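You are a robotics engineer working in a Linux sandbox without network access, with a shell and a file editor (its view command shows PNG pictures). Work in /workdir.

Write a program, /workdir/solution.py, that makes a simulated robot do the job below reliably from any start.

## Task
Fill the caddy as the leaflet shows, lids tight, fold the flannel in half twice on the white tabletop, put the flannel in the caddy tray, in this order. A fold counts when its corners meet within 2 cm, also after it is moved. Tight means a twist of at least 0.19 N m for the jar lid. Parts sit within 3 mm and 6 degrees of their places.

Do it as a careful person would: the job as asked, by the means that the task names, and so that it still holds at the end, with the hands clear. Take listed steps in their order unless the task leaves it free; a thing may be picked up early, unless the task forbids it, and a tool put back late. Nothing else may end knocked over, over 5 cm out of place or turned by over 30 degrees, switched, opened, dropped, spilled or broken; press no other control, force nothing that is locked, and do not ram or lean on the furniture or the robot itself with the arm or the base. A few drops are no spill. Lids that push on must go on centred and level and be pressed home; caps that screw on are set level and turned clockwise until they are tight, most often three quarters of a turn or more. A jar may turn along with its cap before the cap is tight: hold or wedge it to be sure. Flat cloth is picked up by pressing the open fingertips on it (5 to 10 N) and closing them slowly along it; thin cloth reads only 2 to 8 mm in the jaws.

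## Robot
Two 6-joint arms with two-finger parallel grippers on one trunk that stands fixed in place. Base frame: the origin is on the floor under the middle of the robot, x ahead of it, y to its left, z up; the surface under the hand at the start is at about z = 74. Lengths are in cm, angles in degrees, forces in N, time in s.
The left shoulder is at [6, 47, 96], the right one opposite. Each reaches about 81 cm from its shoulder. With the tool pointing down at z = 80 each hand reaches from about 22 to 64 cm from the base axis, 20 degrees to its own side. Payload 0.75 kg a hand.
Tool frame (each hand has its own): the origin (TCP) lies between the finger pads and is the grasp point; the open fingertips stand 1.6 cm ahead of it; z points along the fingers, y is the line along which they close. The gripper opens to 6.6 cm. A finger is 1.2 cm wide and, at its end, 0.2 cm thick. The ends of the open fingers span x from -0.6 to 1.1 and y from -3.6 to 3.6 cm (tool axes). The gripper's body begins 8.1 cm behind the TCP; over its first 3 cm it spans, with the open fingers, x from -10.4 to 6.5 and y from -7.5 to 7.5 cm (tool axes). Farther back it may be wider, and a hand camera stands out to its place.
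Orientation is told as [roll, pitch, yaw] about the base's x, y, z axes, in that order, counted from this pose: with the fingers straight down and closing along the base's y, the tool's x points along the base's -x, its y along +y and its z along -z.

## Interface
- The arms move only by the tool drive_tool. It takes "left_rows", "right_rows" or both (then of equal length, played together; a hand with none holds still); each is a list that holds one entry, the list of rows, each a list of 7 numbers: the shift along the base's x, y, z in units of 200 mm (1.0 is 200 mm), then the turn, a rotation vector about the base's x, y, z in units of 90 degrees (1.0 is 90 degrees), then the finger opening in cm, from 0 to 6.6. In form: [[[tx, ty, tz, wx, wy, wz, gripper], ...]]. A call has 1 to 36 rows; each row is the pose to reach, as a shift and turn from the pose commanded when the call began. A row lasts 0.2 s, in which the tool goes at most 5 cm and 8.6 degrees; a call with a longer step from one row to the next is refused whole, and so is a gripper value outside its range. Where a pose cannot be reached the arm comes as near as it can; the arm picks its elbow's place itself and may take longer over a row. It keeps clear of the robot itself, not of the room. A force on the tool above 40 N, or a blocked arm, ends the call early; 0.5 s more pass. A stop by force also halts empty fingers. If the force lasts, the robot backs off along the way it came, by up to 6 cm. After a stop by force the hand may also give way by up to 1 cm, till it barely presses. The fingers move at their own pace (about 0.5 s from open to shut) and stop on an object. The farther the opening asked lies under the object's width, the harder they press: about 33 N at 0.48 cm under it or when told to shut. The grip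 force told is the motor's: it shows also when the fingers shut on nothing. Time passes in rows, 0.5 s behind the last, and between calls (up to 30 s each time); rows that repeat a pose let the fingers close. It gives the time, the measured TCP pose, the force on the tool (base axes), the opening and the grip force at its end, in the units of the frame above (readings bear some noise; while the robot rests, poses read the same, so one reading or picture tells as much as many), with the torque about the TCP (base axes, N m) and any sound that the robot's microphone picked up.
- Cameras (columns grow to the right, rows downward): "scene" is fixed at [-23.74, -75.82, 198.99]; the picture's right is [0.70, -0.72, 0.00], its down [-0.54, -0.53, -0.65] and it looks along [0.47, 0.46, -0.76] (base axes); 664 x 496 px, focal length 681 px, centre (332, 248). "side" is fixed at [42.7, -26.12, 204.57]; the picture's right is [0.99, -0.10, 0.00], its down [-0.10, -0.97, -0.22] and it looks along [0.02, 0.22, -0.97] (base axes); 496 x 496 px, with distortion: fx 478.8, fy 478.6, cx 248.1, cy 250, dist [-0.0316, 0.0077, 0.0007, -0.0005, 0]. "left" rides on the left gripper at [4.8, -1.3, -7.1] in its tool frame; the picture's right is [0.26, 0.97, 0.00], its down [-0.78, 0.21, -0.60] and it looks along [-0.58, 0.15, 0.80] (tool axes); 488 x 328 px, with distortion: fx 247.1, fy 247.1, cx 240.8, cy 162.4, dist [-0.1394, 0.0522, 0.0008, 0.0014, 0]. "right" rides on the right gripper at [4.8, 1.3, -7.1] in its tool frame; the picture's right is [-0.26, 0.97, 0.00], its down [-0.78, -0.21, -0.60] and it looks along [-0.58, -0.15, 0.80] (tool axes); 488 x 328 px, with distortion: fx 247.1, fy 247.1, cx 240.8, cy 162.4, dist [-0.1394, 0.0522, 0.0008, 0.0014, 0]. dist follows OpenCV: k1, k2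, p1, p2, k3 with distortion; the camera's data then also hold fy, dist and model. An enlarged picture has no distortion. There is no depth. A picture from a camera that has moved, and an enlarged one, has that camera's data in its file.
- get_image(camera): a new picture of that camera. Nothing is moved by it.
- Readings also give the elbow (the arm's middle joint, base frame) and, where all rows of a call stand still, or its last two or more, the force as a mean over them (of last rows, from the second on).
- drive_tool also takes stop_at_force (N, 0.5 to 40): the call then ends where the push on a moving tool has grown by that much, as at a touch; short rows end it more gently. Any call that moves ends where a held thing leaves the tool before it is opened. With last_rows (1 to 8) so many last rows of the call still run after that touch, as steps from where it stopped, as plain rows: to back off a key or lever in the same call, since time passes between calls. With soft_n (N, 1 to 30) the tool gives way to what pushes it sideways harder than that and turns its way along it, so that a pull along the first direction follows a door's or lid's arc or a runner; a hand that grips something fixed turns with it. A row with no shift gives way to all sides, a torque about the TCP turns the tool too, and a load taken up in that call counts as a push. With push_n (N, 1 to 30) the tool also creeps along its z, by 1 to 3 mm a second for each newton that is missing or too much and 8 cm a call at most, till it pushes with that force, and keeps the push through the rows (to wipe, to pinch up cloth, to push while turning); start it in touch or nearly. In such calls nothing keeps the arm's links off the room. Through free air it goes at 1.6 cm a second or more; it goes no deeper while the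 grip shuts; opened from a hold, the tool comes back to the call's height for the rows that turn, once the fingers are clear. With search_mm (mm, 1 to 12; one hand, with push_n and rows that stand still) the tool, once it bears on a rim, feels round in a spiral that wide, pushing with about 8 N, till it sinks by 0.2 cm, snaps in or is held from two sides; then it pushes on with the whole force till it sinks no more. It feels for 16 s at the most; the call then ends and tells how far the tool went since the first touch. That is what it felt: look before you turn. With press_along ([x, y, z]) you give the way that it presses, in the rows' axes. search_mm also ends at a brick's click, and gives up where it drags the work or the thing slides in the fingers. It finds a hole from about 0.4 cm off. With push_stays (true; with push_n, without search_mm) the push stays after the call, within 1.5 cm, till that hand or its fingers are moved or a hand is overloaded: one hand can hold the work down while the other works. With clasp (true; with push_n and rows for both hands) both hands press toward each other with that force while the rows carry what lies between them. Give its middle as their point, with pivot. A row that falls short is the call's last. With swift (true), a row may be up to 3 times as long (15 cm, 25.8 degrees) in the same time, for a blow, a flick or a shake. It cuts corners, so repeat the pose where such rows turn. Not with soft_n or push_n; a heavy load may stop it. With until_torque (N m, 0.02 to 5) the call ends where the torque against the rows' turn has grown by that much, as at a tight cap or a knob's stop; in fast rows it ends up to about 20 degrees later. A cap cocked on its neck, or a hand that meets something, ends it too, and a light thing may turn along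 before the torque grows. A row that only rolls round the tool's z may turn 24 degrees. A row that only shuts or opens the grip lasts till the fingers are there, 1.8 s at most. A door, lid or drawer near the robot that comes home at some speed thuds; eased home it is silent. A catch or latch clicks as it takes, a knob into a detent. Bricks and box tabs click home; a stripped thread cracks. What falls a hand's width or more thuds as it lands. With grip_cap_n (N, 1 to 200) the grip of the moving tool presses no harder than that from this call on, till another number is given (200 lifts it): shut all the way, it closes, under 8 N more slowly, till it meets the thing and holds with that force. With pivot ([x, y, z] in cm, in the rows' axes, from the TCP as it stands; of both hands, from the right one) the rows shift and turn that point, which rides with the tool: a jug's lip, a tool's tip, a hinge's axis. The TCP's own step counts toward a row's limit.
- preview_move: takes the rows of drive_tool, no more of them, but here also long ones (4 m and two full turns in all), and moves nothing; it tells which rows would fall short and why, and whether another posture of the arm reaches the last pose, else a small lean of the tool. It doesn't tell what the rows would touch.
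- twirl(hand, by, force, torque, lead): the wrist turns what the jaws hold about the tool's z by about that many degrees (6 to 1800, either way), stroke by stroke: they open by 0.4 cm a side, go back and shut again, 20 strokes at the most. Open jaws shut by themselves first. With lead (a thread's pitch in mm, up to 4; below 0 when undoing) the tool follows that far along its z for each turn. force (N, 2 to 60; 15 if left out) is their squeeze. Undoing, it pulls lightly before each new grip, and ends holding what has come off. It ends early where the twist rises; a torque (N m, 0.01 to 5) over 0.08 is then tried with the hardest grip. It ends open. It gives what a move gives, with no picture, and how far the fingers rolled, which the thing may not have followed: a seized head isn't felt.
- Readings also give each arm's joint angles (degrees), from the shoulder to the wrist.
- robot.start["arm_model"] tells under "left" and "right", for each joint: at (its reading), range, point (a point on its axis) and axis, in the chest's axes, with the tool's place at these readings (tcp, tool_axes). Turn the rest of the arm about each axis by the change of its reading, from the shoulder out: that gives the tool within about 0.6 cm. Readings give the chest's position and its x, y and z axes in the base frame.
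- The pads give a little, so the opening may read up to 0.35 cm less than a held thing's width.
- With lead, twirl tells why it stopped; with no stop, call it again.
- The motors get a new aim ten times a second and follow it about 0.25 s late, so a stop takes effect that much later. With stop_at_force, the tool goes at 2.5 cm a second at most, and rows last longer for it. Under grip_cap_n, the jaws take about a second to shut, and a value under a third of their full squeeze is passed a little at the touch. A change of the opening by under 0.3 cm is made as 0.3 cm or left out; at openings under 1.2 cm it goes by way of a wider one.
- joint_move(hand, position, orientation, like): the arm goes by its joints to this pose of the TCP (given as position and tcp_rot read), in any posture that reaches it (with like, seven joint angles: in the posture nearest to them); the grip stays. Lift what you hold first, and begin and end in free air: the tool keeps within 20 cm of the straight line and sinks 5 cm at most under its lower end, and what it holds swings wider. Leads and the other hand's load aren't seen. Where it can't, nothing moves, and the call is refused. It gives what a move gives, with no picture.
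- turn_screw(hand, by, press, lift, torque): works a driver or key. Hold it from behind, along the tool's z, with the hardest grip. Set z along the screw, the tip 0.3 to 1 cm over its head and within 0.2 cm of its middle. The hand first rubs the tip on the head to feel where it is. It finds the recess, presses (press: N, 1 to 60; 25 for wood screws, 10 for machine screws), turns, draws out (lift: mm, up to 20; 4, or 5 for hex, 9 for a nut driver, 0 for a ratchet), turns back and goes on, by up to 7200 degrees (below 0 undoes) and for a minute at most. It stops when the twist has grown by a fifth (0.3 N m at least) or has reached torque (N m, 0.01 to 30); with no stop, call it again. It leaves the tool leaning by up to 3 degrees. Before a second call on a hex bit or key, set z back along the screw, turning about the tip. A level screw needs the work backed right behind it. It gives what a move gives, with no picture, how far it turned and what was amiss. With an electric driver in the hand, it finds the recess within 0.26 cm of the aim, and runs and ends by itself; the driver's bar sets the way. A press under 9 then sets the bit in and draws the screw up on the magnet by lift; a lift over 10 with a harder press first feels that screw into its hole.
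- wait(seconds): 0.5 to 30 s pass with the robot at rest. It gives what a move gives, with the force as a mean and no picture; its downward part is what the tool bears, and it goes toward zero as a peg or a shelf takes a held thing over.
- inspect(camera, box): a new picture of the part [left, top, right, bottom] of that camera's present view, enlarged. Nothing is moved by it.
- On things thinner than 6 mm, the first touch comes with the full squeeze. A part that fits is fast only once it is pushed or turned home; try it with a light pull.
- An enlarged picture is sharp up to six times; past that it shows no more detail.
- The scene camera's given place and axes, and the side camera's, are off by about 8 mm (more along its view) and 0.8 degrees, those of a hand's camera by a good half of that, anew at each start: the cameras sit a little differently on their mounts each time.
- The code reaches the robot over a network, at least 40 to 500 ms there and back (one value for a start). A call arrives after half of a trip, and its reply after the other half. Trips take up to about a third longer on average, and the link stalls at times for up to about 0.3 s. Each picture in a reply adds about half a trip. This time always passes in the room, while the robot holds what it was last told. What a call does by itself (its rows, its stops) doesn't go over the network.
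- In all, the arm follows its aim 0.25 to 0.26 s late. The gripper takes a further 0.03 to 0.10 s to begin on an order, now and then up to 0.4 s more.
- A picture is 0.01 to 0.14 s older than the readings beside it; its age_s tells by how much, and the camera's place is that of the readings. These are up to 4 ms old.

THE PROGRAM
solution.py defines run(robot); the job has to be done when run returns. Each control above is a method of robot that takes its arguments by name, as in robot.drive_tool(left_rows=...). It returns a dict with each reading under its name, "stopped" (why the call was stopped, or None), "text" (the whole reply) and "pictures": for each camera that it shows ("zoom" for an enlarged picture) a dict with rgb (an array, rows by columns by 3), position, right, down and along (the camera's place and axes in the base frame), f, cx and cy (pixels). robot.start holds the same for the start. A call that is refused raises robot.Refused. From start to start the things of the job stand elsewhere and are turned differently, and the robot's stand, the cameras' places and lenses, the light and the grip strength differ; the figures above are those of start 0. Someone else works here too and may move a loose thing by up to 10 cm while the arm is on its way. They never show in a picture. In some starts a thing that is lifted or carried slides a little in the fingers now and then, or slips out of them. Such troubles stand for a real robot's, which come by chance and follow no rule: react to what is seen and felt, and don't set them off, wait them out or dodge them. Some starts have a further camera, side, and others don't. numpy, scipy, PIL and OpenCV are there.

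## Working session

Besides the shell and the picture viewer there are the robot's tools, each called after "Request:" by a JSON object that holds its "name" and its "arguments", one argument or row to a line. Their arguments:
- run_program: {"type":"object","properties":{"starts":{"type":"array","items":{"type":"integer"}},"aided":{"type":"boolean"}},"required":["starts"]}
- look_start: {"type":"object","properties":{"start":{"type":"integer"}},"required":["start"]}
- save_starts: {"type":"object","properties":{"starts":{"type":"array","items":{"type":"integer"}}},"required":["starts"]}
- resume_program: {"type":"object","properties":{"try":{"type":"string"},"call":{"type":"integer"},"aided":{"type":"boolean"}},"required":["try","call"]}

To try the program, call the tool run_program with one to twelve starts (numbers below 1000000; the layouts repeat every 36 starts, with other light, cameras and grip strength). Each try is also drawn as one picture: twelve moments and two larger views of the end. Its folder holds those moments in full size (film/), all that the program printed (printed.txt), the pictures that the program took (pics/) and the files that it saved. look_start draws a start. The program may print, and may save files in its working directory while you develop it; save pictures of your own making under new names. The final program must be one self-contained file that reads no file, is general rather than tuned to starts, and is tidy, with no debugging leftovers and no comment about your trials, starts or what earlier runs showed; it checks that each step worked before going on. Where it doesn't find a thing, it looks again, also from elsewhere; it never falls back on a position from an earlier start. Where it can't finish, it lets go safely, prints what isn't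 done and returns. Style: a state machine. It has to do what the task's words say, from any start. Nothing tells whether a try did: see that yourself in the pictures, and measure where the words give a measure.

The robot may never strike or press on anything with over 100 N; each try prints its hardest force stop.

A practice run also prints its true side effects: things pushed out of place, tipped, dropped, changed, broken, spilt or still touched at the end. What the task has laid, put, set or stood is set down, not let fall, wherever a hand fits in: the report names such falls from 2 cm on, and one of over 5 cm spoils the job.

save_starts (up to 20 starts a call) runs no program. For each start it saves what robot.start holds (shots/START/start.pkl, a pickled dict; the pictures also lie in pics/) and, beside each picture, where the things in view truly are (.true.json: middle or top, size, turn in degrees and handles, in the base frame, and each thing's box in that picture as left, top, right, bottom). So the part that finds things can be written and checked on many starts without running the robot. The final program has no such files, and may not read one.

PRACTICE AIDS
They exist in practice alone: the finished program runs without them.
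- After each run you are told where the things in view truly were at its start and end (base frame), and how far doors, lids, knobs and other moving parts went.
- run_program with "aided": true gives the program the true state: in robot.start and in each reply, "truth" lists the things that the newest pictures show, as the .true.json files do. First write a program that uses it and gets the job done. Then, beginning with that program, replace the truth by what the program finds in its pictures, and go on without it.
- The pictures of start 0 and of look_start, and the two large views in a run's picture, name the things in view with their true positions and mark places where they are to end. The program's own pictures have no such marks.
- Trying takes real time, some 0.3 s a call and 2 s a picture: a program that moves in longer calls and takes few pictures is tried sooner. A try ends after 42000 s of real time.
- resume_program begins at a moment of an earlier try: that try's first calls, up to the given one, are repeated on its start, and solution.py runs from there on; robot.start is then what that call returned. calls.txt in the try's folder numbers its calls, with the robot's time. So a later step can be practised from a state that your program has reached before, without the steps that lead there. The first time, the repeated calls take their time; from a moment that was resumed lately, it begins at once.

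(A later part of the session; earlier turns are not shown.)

Request:
{"name": "run_program", "arguments": {
  "starts": [10117,10118,10119,10120,10121,10122,10123,10124,10125,10126,10127,10128]
}}

```text
start 10117: the program ran to its end; ended at 1101 s after 576 calls; force stops 0; side effects: none; picture: runs/207_start10117/film.png
truly, at the start (base frame, cm): caddy middle [43.6, -30.3, 75.5], turned -100.0 degrees; soaking jar middle [26.3, 8.3, 76.8], turned -168.0 degrees; ring sieve middle [51.5, 47.1, 76.3], turned -28.0 degrees; silver wash bottle middle [37.1, 20.4, 78.5], turned -27.0 degrees; eye loupe middle [29.2, 29.6, 76.2], turned 163.0 degrees; ring brush middle [50.3, 30.3, 78.5], turned -105.0 degrees; jar lid middle [42.0, 34.7, 74.7], turned 83.0 degrees; bottle cap middle [27.8, 22.9, 75.0], turned -66.0 degrees; flannel middle [48.2, 4.5, 74.2], its own corners [[31.9, 17.2, 74.1], [34.9, -11.2, 74.3], [64.5, -8.3, 74.1], [61.6, 20.2, 74.1]], 96% lying open; white tabletop top [56.2, 7.5, 74.0], turned -90.0 degrees; caddy tray top [48.2, -31.1, 74.8], turned -100.0 degrees
truly, at the end (base frame, cm): caddy middle [43.6, -30.3, 75.5], turned -100.0 degrees; soaking jar middle [34.9, -22.2, 77.6], turned 139.0 degrees; ring sieve middle [34.9, -22.2, 77.5], turned -125.0 degrees; silver wash bottle middle [31.7, -29.0, 79.3], turned -82.0 degrees; eye loupe middle [30.6, -35.3, 77.0], turned 109.0 degrees; ring brush middle [36.0, -33.0, 79.4], turned -98.0 degrees; jar lid middle [34.9, -22.2, 80.0], turned -179.0 degrees; bottle cap middle [31.7, -29.0, 83.4], turned -84.0 degrees; flannel middle [48.4, -31.4, 75.2], its own corners [[40.1, -36.4, 74.9], [39.8, -36.3, 75.6], [40.1, -36.6, 75.2], [39.9, -36.8, 75.1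]], 26% lying open; white tabletop top [56.2, 7.5, 74.0], turned -90.0 degrees; caddy tray top [48.2, -31.1, 74.8], turned -100.0 degrees
done

start 10118: the program ran to its end; ended at 1351 s after 731 calls; force stops 0; side effects: none; picture: runs/207_start10118/film.png
truly, at the start (base frame, cm): caddy middle [49.0, -27.3, 75.5], turned -7.0 degrees; soaking jar middle [29.2, 21.6, 76.8], turned -34.0 degrees; ring sieve middle [51.7, 45.2, 76.3], turned 97.0 degrees; silver wash bottle middle [38.8, 37.7, 78.5], turned 160.0 degrees; eye loupe middle [31.7, 42.3, 76.2], turned -136.0 degrees; ring brush middle [40.4, 31.8, 78.5], turned -93.0 degrees; jar lid middle [54.3, 36.7, 74.7], turned -100.0 degrees; bottle cap middle [44.9, 23.0, 75.0], turned 52.0 degrees; flannel middle [45.9, 6.4, 74.2], its own corners [[29.5, 19.3, 74.4], [32.6, -9.2, 74.2], [62.1, -6.4, 74.1], [59.3, 22.1, 74.1]], 97% lying open; white tabletop top [56.2, 7.5, 74.0], turned -90.0 degrees; caddy tray top [49.6, -22.8, 74.8], turned -7.0 degrees
truly, at the end (base frame, cm): caddy middle [49.0, -27.3, 75.5], turned -7.0 degrees; soaking jar middle [41.3, -36.4, 77.6], turned -59.0 degrees; ring sieve middle [41.2, -36.5, 77.5], turned -114.0 degrees; silver wash bottle middle [48.3, -39.3, 79.3], turned 68.0 degrees; eye loupe middle [54.8, -40.1, 77.0], turned -130.0 degrees; ring brush middle [52.1, -34.8, 79.3], turned 68.0 degrees; jar lid middle [41.3, -36.4, 80.0], turned -7.0 degrees; bottle cap middle [48.3, -39.3, 83.4], turned 127.0 degrees; flannel middle [49.4, -22.2, 75.3], its own corners [[42.7, -15.4, 75.0], [44.9, -13.9, 75.5], [42.9, -14.2, 75.2], [43.0, -14.6, 75.0]], 26% lying open; white tabletop top [56.2, 7.5, 74.0], turned -90.0 degrees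; caddy tray top [49.6, -22.8, 74.8], turned -7.0 degrees; leaflet middle [75.7, -15.6, 87.3], turned -90.0 degrees
hand_over: the sieve is not where it was
done

start 10119: the program ran to its end; ended at 1316 s after 618 calls; force stops 0; side effects: none; picture: runs/207_start10119/film.png
truly, at the start (base frame, cm): caddy middle [41.8, -29.3, 75.5], turned -23.0 degrees; soaking jar middle [48.2, 29.2, 76.8], turned -158.0 degrees; ring sieve middle [60.0, 41.0, 76.3], turned 7.0 degrees; silver wash bottle middle [27.0, 12.1, 78.5], turned 128.0 degrees; eye loupe middle [34.7, 34.4, 76.2], turned -81.0 degrees; ring brush middle [29.8, 41.8, 78.5], turned -53.0 degrees; jar lid middle [46.7, 53.1, 74.7], turned 41.0 degrees; bottle cap middle [40.8, 40.8, 75.0], turned 143.0 degrees; flannel middle [50.0, 5.5, 74.2], its own corners [[34.6, 19.3, 74.1], [35.7, -9.2, 74.3], [65.3, -8.4, 74.1], [64.4, 20.2, 74.1]], 97% lying open; white tabletop top [56.2, 7.5, 74.0], turned -90.0 degrees; caddy tray top [43.6, -25.0, 74.8], turned -23.0 degrees
truly, at the end (base frame, cm): caddy middle [41.8, -29.3, 75.5], turned -23.0 degrees; soaking jar middle [31.9, -35.9, 77.6], turned 93.0 degrees; ring sieve middle [32.0, -35.8, 77.5], turned 153.0 degrees; silver wash bottle middle [37.9, -40.6, 79.3], turned 54.0 degrees; eye loupe middle [44.0, -43.2, 77.0], turned -79.0 degrees; ring brush middle [42.8, -37.3, 79.3], turned 84.0 degrees; jar lid middle [31.9, -35.9, 80.0], turned 118.0 degrees; bottle cap middle [37.9, -40.6, 83.4], turned 49.0 degrees; flannel middle [43.9, -24.7, 75.2], its own corners [[46.9, -34.0, 74.9], [47.2, -33.8, 75.6], [47.6, -33.8, 75.3], [48.0, -34.0, 75.0]], 26% lying open; white tabletop top [56.2, 7.5, 74.0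], turned -90.0 degrees; caddy tray top [43.6, -25.0, 74.8], turned -23.0 degrees
seat: the cap is not where it was
done

start 10120: the program ran to its end; ended at 1014 s after 614 calls; force stops 0; side effects: none; picture: runs/207_start10120/film.png
truly, at the start (base frame, cm): caddy middle [45.1, -30.3, 75.5], turned -108.0 degrees; soaking jar middle [50.6, 52.4, 76.8], turned 92.0 degrees; ring sieve middle [41.0, 31.6, 76.3], turned 24.0 degrees; silver wash bottle middle [32.1, -8.8, 78.5], turned 175.0 degrees; eye loupe middle [27.9, 37.3, 76.2], turned 118.0 degrees; ring brush middle [34.3, 33.1, 78.5], turned -107.0 degrees; jar lid middle [57.5, 27.4, 74.7], turned -25.0 degrees; bottle cap middle [47.5, 21.1, 75.0], turned -12.0 degrees; flannel middle [48.2, 4.5, 74.2], its own corners [[31.9, 17.2, 74.1], [34.9, -11.2, 74.3], [64.5, -8.3, 74.1], [61.6, 20.2, 74.1]], 96% lying open; white tabletop top [56.2, 7.5, 74.0], turned -90.0 degrees; caddy tray top [49.5, -31.7, 74.8], turned -108.0 degrees; leaflet middle [78.0, -11.5, 87.3], turned -90.0 degrees
truly, at the end (base frame, cm): caddy middle [45.1, -30.3, 75.5], turned -108.0 degrees; soaking jar middle [37.4, -21.2, 77.6], turned -36.0 degrees; ring sieve middle [37.3, -21.2, 77.5], turned -59.0 degrees; silver wash bottle middle [33.4, -27.4, 79.3], turned 156.0 degrees; eye loupe middle [31.5, -33.7, 77.0], turned 38.0 degrees; ring brush middle [37.2, -32.1, 79.3], turned -111.0 degrees; jar lid middle [37.4, -21.2, 80.0], turned 119.0 degrees; bottle cap middle [33.4, -27.4, 83.4], turned -34.0 degrees; flannel middle [50.3, -32.3, 75.3], its own corners [[41.7, -36.3, 74.9], [41.1, -35.1, 76.0], [40.8, -36.4, 75.2], [41.5, -36.2, 75.1]], 27% lying open; white tabletop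 top [56.2, 7.5, 74.0], turned -90.0 degrees; caddy tray top [49.5, -31.7, 74.8], turned -108.0 degrees
seat: the sieve is not where it was
done

start 10121: the program ran to its end; ended at 1055 s after 624 calls; force stops 0; side effects: none; picture: runs/207_start10121/film.png
truly, at the start (base frame, cm): caddy middle [42.6, -23.0, 75.5], turned -103.0 degrees; soaking jar middle [37.6, 34.5, 76.8], turned 132.0 degrees; ring sieve middle [23.0, 14.5, 76.3], turned -157.0 degrees; silver wash bottle middle [47.4, 30.4, 78.5], turned -160.0 degrees; eye loupe middle [32.1, 26.0, 76.2], turned 107.0 degrees; ring brush middle [21.6, 41.1, 78.5], turned -73.0 degrees; jar lid middle [52.7, 47.9, 74.7], turned 97.0 degrees; bottle cap middle [38.5, 45.5, 75.0], turned -8.0 degrees; flannel middle [43.2, 9.5, 74.2], its own corners [[26.9, 22.2, 74.1], [29.9, -6.2, 74.3], [59.5, -3.3, 74.1], [56.6, 25.2, 74.1]], 96% lying open; white tabletop top [51.2, 12.5, 74.0], turned -90.0 degrees; caddy tray top [47.0, -24.0, 74.8], turned -103.0 degrees; supply carton middle [75.5, 52.0, 79.0], turned -87.0 degrees
truly, at the end (base frame, cm): caddy middle [42.6, -23.0, 75.5], turned -103.0 degrees; soaking jar middle [34.2, -14.4, 77.6], turned 45.0 degrees; ring sieve middle [34.2, -14.5, 77.5], turned 90.0 degrees; silver wash bottle middle [30.6, -21.0, 79.3], turned 135.0 degrees; eye loupe middle [29.2, -27.4, 77.0], turned 53.0 degrees; ring brush middle [34.8, -25.3, 79.3], turned -87.0 degrees; jar lid middle [34.2, -14.4, 80.0], turned -114.0 degrees; bottle cap middle [30.6, -21.0, 83.4], turned -61.0 degrees; flannel middle [47.5, -24.7, 75.2], its own corners [[38.9, -29.4, 74.9], [38.9, -29.2, 75.6], [39.1, -29.5, 75.2], [38.9, -29.7, 75.0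]], 26% lying open; white tabletop top [51.2, 12.5, 74.0], turned -90.0 degrees; caddy tray top [47.0, -24.0, 74.8], turned -103.0 degrees; leaflet middle [71.5, -2.9, 87.3], turned -89.0 degrees
done

start 10122: the program ran to its end; ended at 995 s after 584 calls; force stops 0; side effects: none; picture: runs/207_start10122/film.png
truly, at the start (base frame, cm): caddy middle [42.5, -29.1, 75.5], turned -158.0 degrees; soaking jar middle [27.5, -2.1, 76.8], turned 59.0 degrees; ring sieve middle [37.2, 32.2, 76.3], turned 65.0 degrees; silver wash bottle middle [30.6, 27.2, 78.5], turned -51.0 degrees; eye loupe middle [57.7, 35.3, 76.2], turned 28.0 degrees; ring brush middle [27.8, 36.9, 78.5], turned -74.0 degrees; jar lid middle [34.7, 47.0, 74.7], turned -92.0 degrees; bottle cap middle [46.5, 26.8, 75.0], turned 111.0 degrees; flannel middle [49.7, 6.1, 74.2], its own corners [[33.7, 19.2, 74.1], [36.1, -9.3, 74.3], [65.7, -7.1, 74.1], [63.4, 21.5, 74.1]], 97% lying open; white tabletop top [56.2, 7.5, 74.0], turned -90.0 degrees; caddy tray top [44.1, -33.4, 74.8], turned -158.0 degrees
truly, at the end (base frame, cm): caddy middle [42.5, -29.1, 75.5], turned -158.0 degrees; soaking jar middle [44.7, -17.4, 77.6], turned 90.0 degrees; ring sieve middle [44.6, -17.5, 77.5], turned 59.0 degrees; silver wash bottle middle [37.3, -18.2, 79.3], turned -102.0 degrees; eye loupe middle [31.2, -20.6, 77.0], turned 31.0 degrees; ring brush middle [36.2, -24.1, 79.3], turned -130.0 degrees; jar lid middle [44.7, -17.4, 80.0], turned 82.0 degrees; bottle cap middle [37.3, -18.2, 83.4], turned 77.0 degrees; flannel middle [43.9, -33.7, 75.2], its own corners [[35.2, -29.0, 74.9], [35.4, -29.0, 75.6], [35.1, -29.5, 75.2], [34.9, -29.4, 75.0]], 26% lying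 open; white tabletop top [56.2, 7.5, 74.0], turned -90.0 degrees; caddy tray top [44.1, -33.4, 74.8], turned -158.0 degrees
done

start 10123: the program ran to its end; ended at 1272 s after 688 calls; force stops 0; side effects: none; picture: runs/207_start10123/film.png
truly, at the start (base frame, cm): caddy middle [45.3, -28.9, 75.5], turned -8.0 degrees; soaking jar middle [57.2, 28.4, 76.8], turned -20.0 degrees; ring sieve middle [40.3, 46.4, 76.3], turned 125.0 degrees; silver wash bottle middle [48.5, 54.2, 78.5], turned 147.0 degrees; eye loupe middle [35.8, 21.9, 76.2], turned -58.0 degrees; ring brush middle [29.2, 34.6, 78.5], turned -107.0 degrees; jar lid middle [43.2, 29.1, 74.7], turned 175.0 degrees; bottle cap middle [31.4, 28.0, 75.0], turned 62.0 degrees; flannel middle [49.9, 5.5, 74.2], its own corners [[34.3, 19.0, 74.1], [35.9, -9.5, 74.3], [65.5, -8.1, 74.1], [64.0, 20.5, 74.1]], 96% lying open; white tabletop top [56.2, 7.5, 74.0], turned -90.0 degrees; caddy tray top [45.9, -24.3, 74.8], turned -8.0 degrees; leaflet middle [76.6, -2.5, 87.3], turned -86.0 degrees
truly, at the end (base frame, cm): caddy middle [45.3, -28.9, 75.5], turned -8.0 degrees; soaking jar middle [37.6, -37.9, 77.6], turned -76.0 degrees; ring sieve middle [37.5, -37.9, 77.5], turned -19.0 degrees; silver wash bottle middle [44.6, -40.9, 79.3], turned 104.0 degrees; eye loupe middle [51.2, -41.8, 77.0], turned -24.0 degrees; ring brush middle [48.3, -36.4, 79.3], turned 56.0 degrees; jar lid middle [37.6, -37.9, 80.0], turned -121.0 degrees; bottle cap middle [44.6, -40.9, 83.4], turned 172.0 degrees; flannel middle [45.7, -24.3, 75.2], its own corners [[39.7, -16.3, 74.9], [39.9, -16.7, 75.6], [39.5, -17.0, 75.2], [39.3, -16.3, 75.1]], 26% lying open; white tabletop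 top [56.2, 7.5, 74.0], turned -90.0 degrees; caddy tray top [45.9, -24.3, 74.8], turned -8.0 degrees
done

start 10124: the program ran to its end; ended at 1026 s after 588 calls; force stops 0; side effects: none; picture: runs/207_start10124/film.png
truly, at the start (base frame, cm): caddy middle [41.1, -26.3, 75.5], turned -78.0 degrees; soaking jar middle [27.4, 19.5, 76.8], turned 53.0 degrees; ring sieve middle [46.1, 43.5, 76.3], turned 17.0 degrees; silver wash bottle middle [34.7, 32.5, 78.5], turned -56.0 degrees; eye loupe middle [42.1, 53.4, 76.2], turned 174.0 degrees; ring brush middle [36.4, 43.3, 78.5], turned -117.0 degrees; jar lid middle [45.3, 26.1, 74.7], turned 38.0 degrees; bottle cap middle [29.3, 11.3, 75.0], turned 155.0 degrees; flannel middle [48.2, 4.5, 74.2], its own corners [[31.9, 17.2, 74.1], [34.9, -11.2, 74.3], [64.5, -8.3, 74.1], [61.6, 20.2, 74.1]], 96% lying open; white tabletop top [56.2, 7.5, 74.0], turned -90.0 degrees; caddy tray top [45.6, -25.4, 74.8], turned -78.0 degrees
truly, at the end (base frame, cm): caddy middle [41.1, -26.3, 75.5], turned -78.0 degrees; soaking jar middle [29.9, -22.0, 77.6], turned 15.0 degrees; ring sieve middle [29.8, -22.1, 77.5], turned -66.0 degrees; silver wash bottle middle [29.5, -29.5, 79.3], turned -111.0 degrees; eye loupe middle [30.9, -36.0, 77.0], turned 89.0 degrees; ring brush middle [35.0, -31.7, 79.3], turned -108.0 degrees; jar lid middle [29.9, -22.0, 80.0], turned -173.0 degrees; bottle cap middle [29.5, -29.5, 83.4], turned 129.0 degrees; flannel middle [45.8, -25.5, 75.2], its own corners [[40.1, -33.3, 74.9], [39.8, -33.3, 75.6], [40.1, -33.4, 75.3], [40.2, -33.7, 75.1]], 26% lying open; white tabletop top [56.2, 7.5, 74.0], turned -90.0 degrees; caddy tray top [45.6, -25.4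, 74.8], turned -78.0 degrees
done

start 10125: the program ran to its end; ended at 1332 s after 646 calls; force stops 0; side effects: none; picture: runs/207_start10125/film.png
truly, at the start (base frame, cm): caddy middle [43.2, -30.4, 75.5], turned 68.0 degrees; soaking jar middle [34.2, 50.7, 76.8], turned 84.0 degrees; ring sieve middle [27.1, 32.4, 76.3], turned 25.0 degrees; silver wash bottle middle [51.3, 29.2, 78.5], turned 100.0 degrees; eye loupe middle [50.8, 36.3, 76.2], turned -110.0 degrees; ring brush middle [46.6, 45.5, 78.5], turned -60.0 degrees; jar lid middle [34.0, 21.7, 74.7], turned -101.0 degrees; bottle cap middle [27.4, 21.3, 75.0], turned 179.0 degrees; flannel middle [48.2, 4.5, 74.2], its own corners [[31.9, 17.2, 74.1], [34.9, -11.2, 74.3], [64.5, -8.3, 74.1], [61.6, 20.2, 74.1]], 96% lying open; white tabletop top [56.2, 7.5, 74.0], turned -90.0 degrees; caddy tray top [38.9, -28.7, 74.8], turned 68.0 degrees; leaflet middle [75.0, -11.6, 87.3], turned -91.0 degrees
truly, at the end (base frame, cm): caddy middle [43.2, -30.4, 75.5], turned 68.0 degrees; soaking jar middle [50.1, -40.0, 77.6], turned -124.0 degrees; ring sieve middle [50.1, -39.9, 77.5], turned -142.0 degrees; silver wash bottle middle [54.7, -34.0, 79.3], turned 3.0 degrees; eye loupe middle [57.0, -28.0, 77.0], turned 59.0 degrees; ring brush middle [51.1, -29.3, 79.4], turned 146.0 degrees; jar lid middle [50.1, -40.0, 80.0], turned -73.0 degrees; bottle cap middle [54.7, -34.0, 83.4], turned 140.0 degrees; flannel middle [39.0, -29.6, 75.2], its own corners [[29.7, -32.7, 74.9], [29.6, -32.5, 75.6], [29.8, -32.9, 75.2], [29.7, -33.0, 75.0]], 26% lying open; white tabletop top [56.2, 7.5, 74.0], turned -90.0 degrees; caddy tray top [38.9, -28.7, 74.8], turned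 68.0 degrees
done

start 10126: the program ran to its end; ended at 1009 s after 592 calls; force stops 0; side effects: none; picture: runs/207_start10126/film.png
truly, at the start (base frame, cm): caddy middle [38.7, -30.5, 75.5], turned -14.0 degrees; soaking jar middle [33.0, 36.6, 76.8], turned 60.0 degrees; ring sieve middle [40.9, 34.5, 76.3], turned 175.0 degrees; silver wash bottle middle [54.9, 27.6, 78.5], turned 88.0 degrees; eye loupe middle [36.2, 23.9, 76.2], turned 107.0 degrees; ring brush middle [39.6, 40.6, 78.5], turned -98.0 degrees; jar lid middle [48.7, 43.5, 74.7], turned 162.0 degrees; bottle cap middle [29.2, 25.9, 75.0], turned 165.0 degrees; flannel middle [48.2, 4.5, 74.2], its own corners [[31.9, 17.2, 74.1], [34.9, -11.2, 74.3], [64.5, -8.3, 74.1], [61.6, 20.2, 74.1]], 96% lying open; white tabletop top [56.2, 7.5, 74.0], turned -90.0 degrees; caddy tray top [39.8, -26.1, 74.8], turned -14.0 degrees
truly, at the end (base frame, cm): caddy middle [38.7, -30.5, 75.5], turned -14.0 degrees; soaking jar middle [30.0, -38.6, 77.6], turned -7.0 degrees; ring sieve middle [30.0, -38.5, 77.5], turned 139.0 degrees; silver wash bottle middle [36.5, -42.4, 79.3], turned 25.0 degrees; eye loupe middle [42.9, -44.0, 77.0], turned 136.0 degrees; ring brush middle [40.9, -38.3, 79.4], turned 41.0 degrees; jar lid middle [30.0, -38.6, 80.0], turned -79.0 degrees; bottle cap middle [36.5, -42.4, 83.4], turned 112.0 degrees; flannel middle [40.2, -25.7, 75.2], its own corners [[45.0, -34.3, 74.9], [45.2, -34.1, 75.6], [45.3, -33.9, 75.3], [45.3, -34.4, 75.1]], 26% lying open; white tabletop top [56.2, 7.5, 74.0], turned -90.0 degrees; caddy tray top [39.8, -26.1, 74.8], turned -14.0 degrees
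done

start 10127: the program ran to its end; ended at 977 s after 594 calls; force stops 0; side effects: none; picture: runs/207_start10127/film.png
truly, at the start (base frame, cm): caddy middle [45.2, -30.5, 75.5], turned -87.0 degrees; soaking jar middle [55.3, 41.5, 76.8], turned -93.0 degrees; ring sieve middle [34.4, 20.8, 76.3], turned 146.0 degrees; silver wash bottle middle [38.6, 35.2, 78.5], turned -60.0 degrees; eye loupe middle [32.5, 51.1, 76.2], turned 25.0 degrees; ring brush middle [47.5, 41.3, 78.5], turned -117.0 degrees; jar lid middle [51.6, 24.7, 74.7], turned -174.0 degrees; bottle cap middle [28.9, 0.1, 75.0], turned -159.0 degrees; flannel middle [48.2, 4.5, 74.2], its own corners [[31.9, 17.2, 74.1], [34.9, -11.2, 74.3], [64.5, -8.3, 74.1], [61.6, 20.2, 74.1]], 96% lying open; white tabletop top [56.2, 7.5, 74.0], turned -90.0 degrees; caddy tray top [49.8, -30.3, 74.8], turned -87.0 degrees
truly, at the end (base frame, cm): caddy middle [45.2, -30.5, 75.5], turned -87.0 degrees; soaking jar middle [34.8, -24.7, 77.6], turned -160.0 degrees; ring sieve middle [34.9, -24.6, 77.5], turned 85.0 degrees; silver wash bottle middle [33.4, -31.9, 79.3], turned -130.0 degrees; eye loupe middle [33.7, -38.5, 77.0], turned -77.0 degrees; ring brush middle [38.5, -34.8, 79.3], turned -117.0 degrees; jar lid middle [34.8, -24.7, 80.0], turned -49.0 degrees; bottle cap middle [33.4, -31.9, 83.4], turned 164.0 degrees; flannel middle [50.1, -30.4, 75.2], its own corners [[43.3, -37.2, 74.9], [42.8, -37.3, 75.6], [43.1, -37.6, 75.2], [42.9, -37.2, 75.1]], 26% lying open; white tabletop top [56.2, 7.5, 74.0], turned -90.0 degrees; caddy tray top [49.8, -30.3, 74.8], turned -87.0 degrees; leaflet middle [75.6, -8.0, 87.3], turned -93.0 degrees
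done

start 10128: the program ran to its end; ended at 1088 s after 595 calls; force stops 0; side effects: none; picture: runs/207_start10128/film.png
truly, at the start (base frame, cm): caddy middle [37.1, -28.0, 75.5], turned 7.0 degrees; soaking jar middle [27.3, 5.3, 76.8], turned -96.0 degrees; ring sieve middle [58.7, 26.4, 76.3], turned 12.0 degrees; silver wash bottle middle [48.8, 34.1, 78.5], turned 157.0 degrees; eye loupe middle [31.9, 25.8, 76.2], turned 19.0 degrees; ring brush middle [27.4, 39.6, 78.5], turned -72.0 degrees; jar lid middle [36.8, 52.5, 74.7], turned -125.0 degrees; bottle cap middle [39.8, 37.3, 75.0], turned -48.0 degrees; flannel middle [48.2, 4.5, 74.2], its own corners [[31.9, 17.2, 74.1], [34.9, -11.2, 74.3], [64.5, -8.3, 74.1], [61.6, 20.2, 74.1]], 96% lying open; white tabletop top [56.2, 7.5, 74.0], turned -90.0 degrees; caddy tray top [36.5, -23.5, 74.8], turned 7.0 degrees
truly, at the end (base frame, cm): caddy middle [37.1, -28.1, 75.5], turned 7.0 degrees; soaking jar middle [32.0, -38.7, 77.6], turned -52.0 degrees; ring sieve middle [32.0, -38.5, 77.5], turned 66.0 degrees; silver wash bottle middle [39.4, -39.9, 79.3], turned 54.0 degrees; eye loupe middle [46.0, -39.0, 77.0], turned 71.0 degrees; ring brush middle [41.9, -34.5, 79.3], turned 89.0 degrees; jar lid middle [32.0, -38.7, 80.0], turned 56.0 degrees; bottle cap middle [39.4, -39.9, 83.4], turned -121.0 degrees; flannel middle [36.8, -23.0, 75.2], its own corners [[44.0, -29.5, 74.9], [44.2, -29.4, 75.6], [44.5, -29.2, 75.2], [44.5, -29.1, 74.9]], 26% lying open; white tabletop top [56.2, 7.5, 74.0], turned -90.0 degrees; caddy tray top [36.5, -23.5, 74.8], turned 7.0 degrees
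seat: the sieve is not where it was
done
```

```bash
cd /workdir; cmp solution.py keep/final_207.py && echo same; ls runs | tail -14; ls runs/207_start10118; ls runs/207_start10118/pics | tail -50; cat runs/207_start10118/printed.txt | tail -30
```

```text
205_start10109
206_start10109
207_start10117
207_start10118
207_start10119
207_start10120
207_start10121
207_start10122
207_start10123
207_start10124
207_start10125
207_start10126
207_start10127
207_start10128
calls.txt
film
film.png
pics
printed.txt
solution.py
617_left.json
617_left.png
619_left.json
619_left.png
632_left.json
632_left.png
634_left.json
634_left.png
648_left.json
648_left.png
650_left.json
650_left.png
663_left.json
663_left.png
665_left.json
665_left.png
679_left.json
679_left.png
681_left.json
681_left.png
683_left.json
683_left.png
684_right.json
684_right.png
702_left.json
702_left.png
715_left.json
715_left.png
717_left.json
717_left.png
719_left.json
719_left.png
743_right.json
743_right.png
748_right.json
748_right.png
752_right.json
752_right.png
759_left.json
759_left.png
761_right.json
761_right.png
763_right.json
763_right.png
780_right.json
780_right.png
788_right.json
788_right.png
790_right.json
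790_right.png
hand_over: the sieve is not where it was
donecmp: keep/final_207.py: No such file or directory
```

```bash
cd /workdir; wc -l src/*; cat src/75_folding.py
```

```text
    17 src/00_head.py
    92 src/10_geometry.py
    48 src/15_kinematics.py
   252 src/20_arm.py
   239 src/30_view.py
   114 src/35_caddy.py
   163 src/37_parts.py
   142 src/40_eyes.py
   150 src/50_bench.py
   133 src/55_scout.py
   297 src/60_handling.py
   189 src/62_fitting.py
   107 src/70_outline.py
   294 src/72_touch.py
   266 src/75_folding.py
   144 src/77_stowing.py
   205 src/90_job.py
  2852 total
# ---------------------------------------------------------------- folding the flannel

AHEAD = np.array([1.0, 0.0, 0.0])
ASIDE = np.array([0.0, 1.0, 0.0])
HALF_SHEET = SHEET / 2


def edge_rotation(inward, lean, camera_inside):
    """The fingers close along an edge of the flannel and lean toward its inside."""
    return hand_rotation(heading(-inward if camera_inside else inward), math.radians(lean), heading(inward))


class Folder(Toucher):
    """Makes the first fold by pinching up the middle line, and the second by turning one end over like a page."""

    LINES = np.arange(1.0, 24.0, 1.0)
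    STRIP_X = 46.5
    # The left and the right fingertip's ways from the strip's corner, along and across the strip.
    UNDER_FOLD = ((7.8, -1.2), (6.8, 1.7), (1.9, 4.1), (1.9, 2.6))
    UNDER_END = ((-0.8, 6.4), (1.8, 6.1), (2.5, 6.8), (2.5, 10.7))
    # Where the left hand holds the fold meanwhile: along, across, height, lean, and a roll that tips the end's edge up.
    RAISED = (3.7, 3.0, 5.9, 60, 35)
    # The way of the strip's end while it is turned over. For the left hand, then for the right one: how far the
    # fingertips are from the far end, their height, the hand's lean to its own side, and how far it trails.
    LIFTED = (28.7, 6.5, 60, 50, 28.4, 5.6, 8, 38)
    DRAWN = (21.0, 10.8, 60, 35, 22.0, 10.0, 8, 15)
    RISING = (DRAWN, (17.0, 10.8, 60, 0, 17.0, 10.0, 18, 0), (12.5, 8.9, 59, -25, 12.2, 7.9, 23, 0))
    SINKING = (RISING[-1], (8.6, 7.3, 58, -42, 8.1, 6.3, 26, 0), (3.05, 2.6, 54, -80, 3.95, 2.2, 30, 0),
               (2.05, 0.8, 50, -90, 3.05, 0.8, 30, 0))
    # Where the open corners should show from the right fingertip, lengthwise and sideways: when they are taken and
    # when they are laid down. They are laid anew if they would miss those below by more than MISS.
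    TAKEN, LAID, MISS = np.array([2.8, 2.2]), np.array([4.1, 1.85]), 0.8
    # How far off TAKEN they did show, and how far from the strip's open side the left and right fingertips come down.
    excess, insets = np.zeros(2), (12.0, 2.0)

    def sheet_place(self):
        """Where the open flannel is to lie for the first fold."""
        def demands(sheet):
            pinches = {arm: resting_at(edge_rotation(sheet.inward(side), 14, False), sheet.spot(side, 2.5))
                       for arm, side in zip(self.rig.arms, (LEFT, RIGHT))}
            tracks = self.sheet_tracks(sheet, {arm: carry(pose, TIP) for arm, pose in pinches.items()})
            sweep = sheet.middle - 5 * AHEAD + 16.7 * with_height(circle(24), 0.0)
            return ({arm: [pinches[arm], *tracks[arm][::-4], *tracks[arm][:2]] for arm in tracks},
                    np.vstack([sheet.border, sweep]))

        options = [Outline.placed(x, y, 0, SHEET, SHEET) for y in self.LINES for x in (42.0, 40.4)]
        return self.first_fit(options, demands, "fold the flannel")

    def spread(self, sheet, goal):
        """Draw the open flannel to its place by the near corners, stretching it flat."""
        x, y = 3.0 - sheet.depth / 2, sheet.sides[NEAR] / 2 - 2.5
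        self.drag(sheet, goal, {self.rig.left: (x, y, -90, 10), self.rig.right: (x, -y, 90, 10)}, 2.0,
                  float(np.clip((SHEET - sheet.sides[NEAR]) / 2 + 0.3, 0.3, 1.3)))

    def smooth(self, sheet):
        """Draw the rucks out of the open flannel along its shorter diagonal."""
        left, right = sheet.corners[[[0, 2], [3, 1]][sheet.diagonals.argmin()]]
        diagonal = Outline.placed(*(left + right)[:2] / 2, math.degrees(heading(left - right)) - 90, SHEET, SHEET)
        y = length(left - right) / 2 - 3.5
        self.drag(diagonal, diagonal, {self.rig.left: (0, y, -90, 10), self.rig.right: (0, -y, 90, 10)}, 2.0,
                  min((DIAGONAL - length(left - right)) / 2 + 0.4, 4.0))

    def sheet_tracks(self, sheet, held):
        hang, apart = HALF_SHEET - 1.7, length(held[self.rig.left] - held[self.rig.right])
        knots = [(hang + 7, hang + 3.5, 20), (hang + 7, hang + 0.5, 14), (hang + 5.5, hang - 1.5, 10),
                 (hang - 1, hang - 3, 3), (6, 5.5, 0), (1.5, 0.3, 0), (0, 0.3, 0)]
        end = sheet.middle - 12 * AHEAD
        return {arm: lay_track(edge_rotation(-sign * ASIDE, 14, False),
                               at_height(end + sign * apart / 2 * ASIDE, held[arm][2] + 0.35), -AHEAD, knots,
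                               (1, 2, 6, 7, 7, 1))
                for arm, sign in zip(self.rig.arms, (1, -1))}

    def fold_sheet(self, sheet):
        """The first fold: each hand pinches up one end of the middle line. Returns where the strip should lie."""
        left, right = self.rig.arms
        sides = {left: LEFT, right: RIGHT}
        self.come_over({arm: resting_at(edge_rotation(sheet.inward(side), 14, False), sheet.spot(side, 2.5) + 13 * UP)
                        for arm, side in sides.items()}, 4.0)
        spots = {arm: self.look_down(arm, sheet, (side, NEAR, FAR)).spot(side, 2.5) for arm, side in sides.items()}
        outward = {arm: unit(spots[arm] - spots[self.rig.other(arm)]) for arm in spots}
        rotations = {arm: edge_rotation(-outward[arm], 14, False) for arm in spots}
        hold, held = self.land({arm: (rotations[arm], spots[arm] + 0.1 * UP) for arm in spots}, 4.0, 7.0,
                               {arm: 0.3 * outward[arm] for arm in spots})
        self.shut(hold)
        dbg('PINCH1', left.width, right.width)  #dbg
        self.check_layers(2, left, right)
        self.rig.move_all({arm: resting_at(rotations[arm], held[arm] + (HALF_SHEET + 1.8) * UP) for arm in held}, 1.5)
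        self.check_layers(2, left, right)
        tracks = self.sheet_tracks(sheet, held)
        self.rig.move_all({arm: track[0] for arm, track in tracks.items()}, 1.5)
        self.lay({arm: track[1:] for arm, track in tracks.items()}, -AHEAD)
        return Outline.placed(sheet.middle[0] - 6.3, sheet.middle[1], 0, HALF_SHEET, SHEET)

    def entry(self, strip):
        """The right hand's heading, and its fingertip's way in under the raised end and along to the open corners."""
        corner, along, across = strip.corners[1], strip.inward(RIGHT), strip.inward(NEAR)
        return unit(along - 0.12 * across), corner + np.array(self.UNDER_END) @ [along, across]

    def page_poses(self, strip, knot):
        """Both hands with the strip's near end in their fingers, at a knot of its way to the far end."""
        left, right = self.rig.arms
        corner, back = at_height(strip.corners[3], TABLE_Z), strip.inward(LEFT)
        across = np.cross(UP, back)
        return {left: fingertips_at(edge_rotation(across, knot[2], True) @ rot_z(math.radians(knot[3])),
                                    corner + knot[0] * back + knot[1] * UP - self.insets[0] * across),
                right: fingertips_at(turn(across * math.radians(knot[7])) @ edge_rotation(-across, knot[6], False),
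                                     corner + knot[4] * back + knot[5] * UP - self.insets[1] * across)}

    def page_demands(self, strip, knots=RISING + SINKING, beyond=4.5):
        turning = [self.page_poses(strip, knot) for knot in knots]
        turning.append({arm: shifted(pose, -beyond * strip.inward(LEFT)) for arm, pose in turning[-1].items()})
        return {arm: [both[arm] for both in turning] for arm in self.rig.arms}

    def drawn_back(self, strip):
        """The places to which the strip may be drawn back, so that both hands reach its far end."""
        return [Outline(strip.corners + (strip.spot(LEFT, 0.0)[0] - x) * strip.inward(LEFT))
                for x in (51, 49.5, 48, 46.5, 45)]

    def strip_place(self):
        """Where the strip is to lie, lengthwise and with its fold on the left, for the second fold."""
        def demands(strip):
            way, points = self.entry(strip)
            poses = self.page_demands(self.drawn_back(strip)[-2])
            poses[self.rig.right] += [self.spatula(way, point, Arm.OPEN, 54) for point in points[::3]]
            poses[self.rig.right].append(resting_at(*self.pinning_place(strip)))
            return poses, strip.border

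        options = [Outline.placed(self.STRIP_X, y, -90, HALF_SHEET, SHEET) for y in self.LINES - 1]
        return self.first_fit(options, demands, "fold the flannel again")

    def turn_strip(self, strip, goal):
        self.drag(strip, goal, {self.rig.left: (0, 8, 0, 28), self.rig.right: (0, -11, 90, 18)}, 1.5, 0.35)

    @staticmethod
    def pinning_place(strip):
        """How and where the right hand bears on the strip while the left one gets under its fold."""
        along, across = strip.inward(RIGHT), strip.inward(NEAR)
        return (hand_rotation(heading(-across), math.radians(30)),
                strip.corners[1] + 7.0 * along + 8.0 * across + 0.2 * UP)

    def slide_fingers(self, arm, hold, width):
        self.play({arm: [hold[arm]] * 8}, {arm: np.linspace(arm.grip, width, 7)[1:]})

    def steps_from_arch(self, hold, points):
        """The left fingertip's steps through the points, once the right hand has spread the arch flat again."""
        spy_slide(self, self.rig.left)  #dbg
        self.slide_fingers(self.rig.right, hold, 6.2)
        yield from np.diff(points, axis=0)

    def corner_offset(self, origin, axes, expected):
        """How far off its expected place the right camera sees a corner, along two axes that point out of it."""
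        view = self.eyes.look("right")
        cloth = cv2.morphologyEx(np.uint8(view.material("purple") > 0.5), cv2.MORPH_OPEN, np.ones((3, 3), np.uint8))
        places = (view.on_level(np.argwhere(cloth)[:, ::-1], origin[2]) - origin) @ np.transpose(axes)
        places = places[length(places - expected) < 4.5]
        if not len(places):
            raise Trouble("the flannel's open corners are not in sight")
        dbg('CORNER', places[(places @ (1.0, 0.35)).argmax()])  #dbg
        return places[(places @ (1.0, 0.35)).argmax()] - expected

    def steps_to_corner(self, along, across):
        """The steps that take the right fingertip, under the strip's end, up to the open corners."""
        left, right = self.rig.arms
        for _ in range(4):
            tip = min((carry(right.pose, TIP + (0, side * right.width / 2, 0)) for side in (-1, 1)), key=lambda p: p[2])
            self.excess = self.corner_offset(at_height(tip, TABLE_Z + 2.3), (-along, across), self.TAKEN)
            if self.excess[1] < 0.4:
                break
            yield min(0.8 * self.excess[1], 1.2) * across
        inset = 1.75 + 0.75 * np.clip(self.excess[1], -2.0, 0.4)
        self.insets = (inset + length(left.tip - tip) + 0.4, inset)

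    def take_end(self, strip):
        """Take both layers of the strip's near end by their faces; returns the strip as last seen.

        The left hand gets under the first fold and raises it, so that the right one can get under the open corners.
        It goes in through an arch, which the right fingers push up across the strip.
        """
        rig, (left, right) = self.rig, self.rig.arms
        along, across = strip.inward(RIGHT), strip.inward(NEAR)
        self.come_over({left: spatula_at(across, strip.corners[1] + 4 * along + 14 * UP, 5.0, 24),
                        right: shifted(resting_at(*self.pinning_place(strip)), 14 * UP + 6.5 * across)}, 5.0)
        strip = self.look_down(left, strip, (RIGHT, NEAR, FAR))
        spy_fold(self, 'begin')  #dbg
        along, across = strip.inward(RIGHT), strip.inward(NEAR)
        points = strip.corners[1] + np.array(self.UNDER_FOLD) @ [along, across]
        rig.move(left, spatula_at(across, points[0] + 8 * UP, 5.0, 52))
        hold, _ = self.land({right: self.pinning_place(strip)}, 5.8, 5.0)
        self.slide_fingers(right, hold, 3.2)
        try:
            self.slip_under(left, across, points[:2], 5.0, 58, -2.5, self.steps_from_arch(hold, points[1:]))
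        except Trouble:
            self.slide_fingers(right, hold, 6.2)
            raise
        self.flatten_grip(left, across, 2)
        self.rise(hold, 5.0)
        spy_fold(self, 'grip', left)  #dbg
        self.check_layers(2, left)
        way, entry = self.entry(strip)
        rig.move(right, spatula_at(way, entry[0] + 6 * across + 11 * UP, 5.0, 35))
        *place, lean, roll = self.RAISED
        place = at_height(strip.corners[1], TABLE_Z) + np.array(place) @ [along, across, UP]
        rig.move(left, spatula_at(across, place, 0.0, lean) @ frame(rot_z(math.radians(-roll))), pace=1.0)
        spy_fold(self, 'ramp', left)  #dbg
        self.slip_under(right, way, entry, Arm.OPEN, 54, onward=self.steps_to_corner(along, across))
        spy_fold(self, 'clamp', right)  #dbg
        dbg('INSETS', *self.insets)  #dbg
        self.check_layers(2, left, right)
        return strip

    def turn_page(self, strip, knots, counts):
        left, right = self.rig.arms
        poses = [self.page_poses(strip, knot) for knot in between(knots, counts)[1:]]
        self.rig.follow({arm: [arm.joints_for(both[arm]) for both in poses] for arm in (left, right)}, touching=True)
        self.check_layers(2, left, right)

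    def lay_page(self, strip, amends):
        """Lower the turned end onto the far end, beyond it by the amends.

        Returns the strip as aimed at, and by how much the open corners would fall short of those below.
        """
        rig, right = self.rig, self.rig.right
        strip = Outline(self.look_down(right, strip, (LEFT,), 9.0).corners + amends)
        spy_fold(self, 'seen', strip)  #dbg
        rig.move_all(self.page_poses(strip, self.SINKING[0]), 0.8, touching=True)
        self.turn_page(strip, self.SINKING, (4, 8, 4))
        spy_fold(self, 'laid', self.page_poses(strip, self.SINKING[-1]))  #dbg
        axes = np.array([-strip.inward(LEFT), np.cross(UP, strip.inward(LEFT))])
        offset = self.corner_offset(right.tip - UP, axes, self.LAID + (1.3, 0.6) * self.excess)
        dbg('MISS', offset * (1.0, 0.55) @ axes)  #dbg
        return strip, offset * (1.0, 0.55) @ axes

    def fold_strip(self, strip):
        """The second fold; the end is raised and laid anew if its corners miss. Returns where the packet should lie."""
        strip = self.take_end(strip)
        self.rig.move_all(self.page_poses(strip, self.LIFTED), 1.0, touching=True)
        strip = self.first_fit(self.drawn_back(strip), lambda option: (self.page_demands(option), []),
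                               "turn the flannel's end over", ((42, -1.0), (30, -1.0), (12, -3.0)))
        self.rig.move_all(self.page_poses(strip, self.DRAWN), 1.0, touching=True)
        spy_fold(self, 'back')  #dbg
        self.turn_page(strip, self.RISING, (6, 5))
        strip, miss = self.lay_page(strip, 0.0)
        demands = self.page_demands(Outline(strip.corners + miss), self.SINKING, 2.0)
        if length(miss) > self.MISS and self.fits(demands, [], 20, -3.0):
            self.turn_page(strip, self.SINKING[::-1], (4, 8, 4))
            strip, _ = self.lay_page(strip, np.clip(miss, -1.5, 1.5))
        self.let_page_go(-strip.inward(LEFT))
        spy_fold(self, 'end')  #dbg
        return Outline.placed(*strip.spot(LEFT, HALF_SHEET / 2)[:2], math.degrees(heading(-strip.inward(LEFT))),
                              HALF_SHEET, HALF_SHEET)

    def let_page_go(self, along):
        """The left hand draws its finger out sideways; the right one opens, tips its corners over and pats them."""
        rig, (left, right) = self.rig, self.rig.arms
        aside, begin = np.cross(UP, along), left.pose
        upper, widths = begin[:3, 1] * np.sign(begin[2, 1]), [1.0, 1.5] + [2.0] * 7
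        rig.play({left: left.commands([left.joints_for(shifted(begin, width / 2 * upper + 0.7 * max(k - 2, 0) * aside))
                                       for k, width in enumerate(widths)])}, {left: widths})
        spy_fold(self, 'L')  #dbg
        begin, widths = right.pose, [1, 2, 3, 4, 5, 6]
        poses = [shifted(begin, 0.25 * min(k, 5) * UP + 0.5 * (k + 1) * along) for k in range(9)]
        poses += [shifted(begin, height * UP + 4.7 * along - 0.3 * aside) for height in (0.9, 0.5, 0.1, 0.1, 0.7, 1.5)]
        rig.play({right: right.commands([right.joints_for(pose) for pose in poses])}, {right: widths})
        spy_fold(self, 'R')  #dbg
        rig.move_all({arm: shifted(arm.pose, 7 * UP + sign * 2 * aside - along)
                      for arm, sign in ((left, 1), (right, -1))}, 1.5)
```

```bash
cd /workdir; ls -la . keep | head -80; cmp solution.py runs/207_start10118/solution.py && echo "same as run 207"; cat dev/final.sh
```

```text
.:
total 256
drwxr-xr-x  13 agent agent   4096 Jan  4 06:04 .
drwxr-xr-x  22 root  root    4096 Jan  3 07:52 ..
drwxr-xr-x   2 agent agent   4096 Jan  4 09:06 __pycache__
drwxr-xr-x   2 agent agent  16384 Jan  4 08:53 cache
drwxr-xr-x   2 agent agent  12288 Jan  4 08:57 dev
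drwxr-xr-x   3 agent agent   4096 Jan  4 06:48 keep
drwxr-xr-x   2 agent agent   4096 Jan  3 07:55 old
drwxr-xr-x   2 agent agent   4096 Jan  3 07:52 pics
drwxr-xr-x 720 agent agent  24576 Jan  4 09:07 runs
drwxr-xr-x  66 agent agent   4096 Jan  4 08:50 shots
-rw-r--r--   1 agent agent 145555 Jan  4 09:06 solution.py
drwxr-xr-x   2 agent agent   4096 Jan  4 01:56 src
drwxr-xr-x   3 agent agent   4096 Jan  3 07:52 start0
drwxr-xr-x   2 agent agent   4096 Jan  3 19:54 view

keep:
total 148
drwxr-xr-x  3 agent agent   4096 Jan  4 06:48 .
drwxr-xr-x 13 agent agent   4096 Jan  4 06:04 ..
-rw-r--r--  1 agent agent 135360 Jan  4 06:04 final_194.py
drwxr-xr-x  2 agent agent   4096 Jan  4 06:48 src_194
same as run 207
#!/bin/bash
cd /workdir; python3 - <<'Q'
import glob
parts=[''.join(l for l in open(f) if not l.rstrip().endswith('#dbg')).strip('\n') for f in sorted(glob.glob('src/*.py'))]
open('solution.py','w').write('\n\n\n'.join(parts)+'\n')
Q
python3 -m py_compile solution.py && wc -l solution.py; grep -nE "dbg|spy_|show\(|tell\(|open\(" solution.py
```

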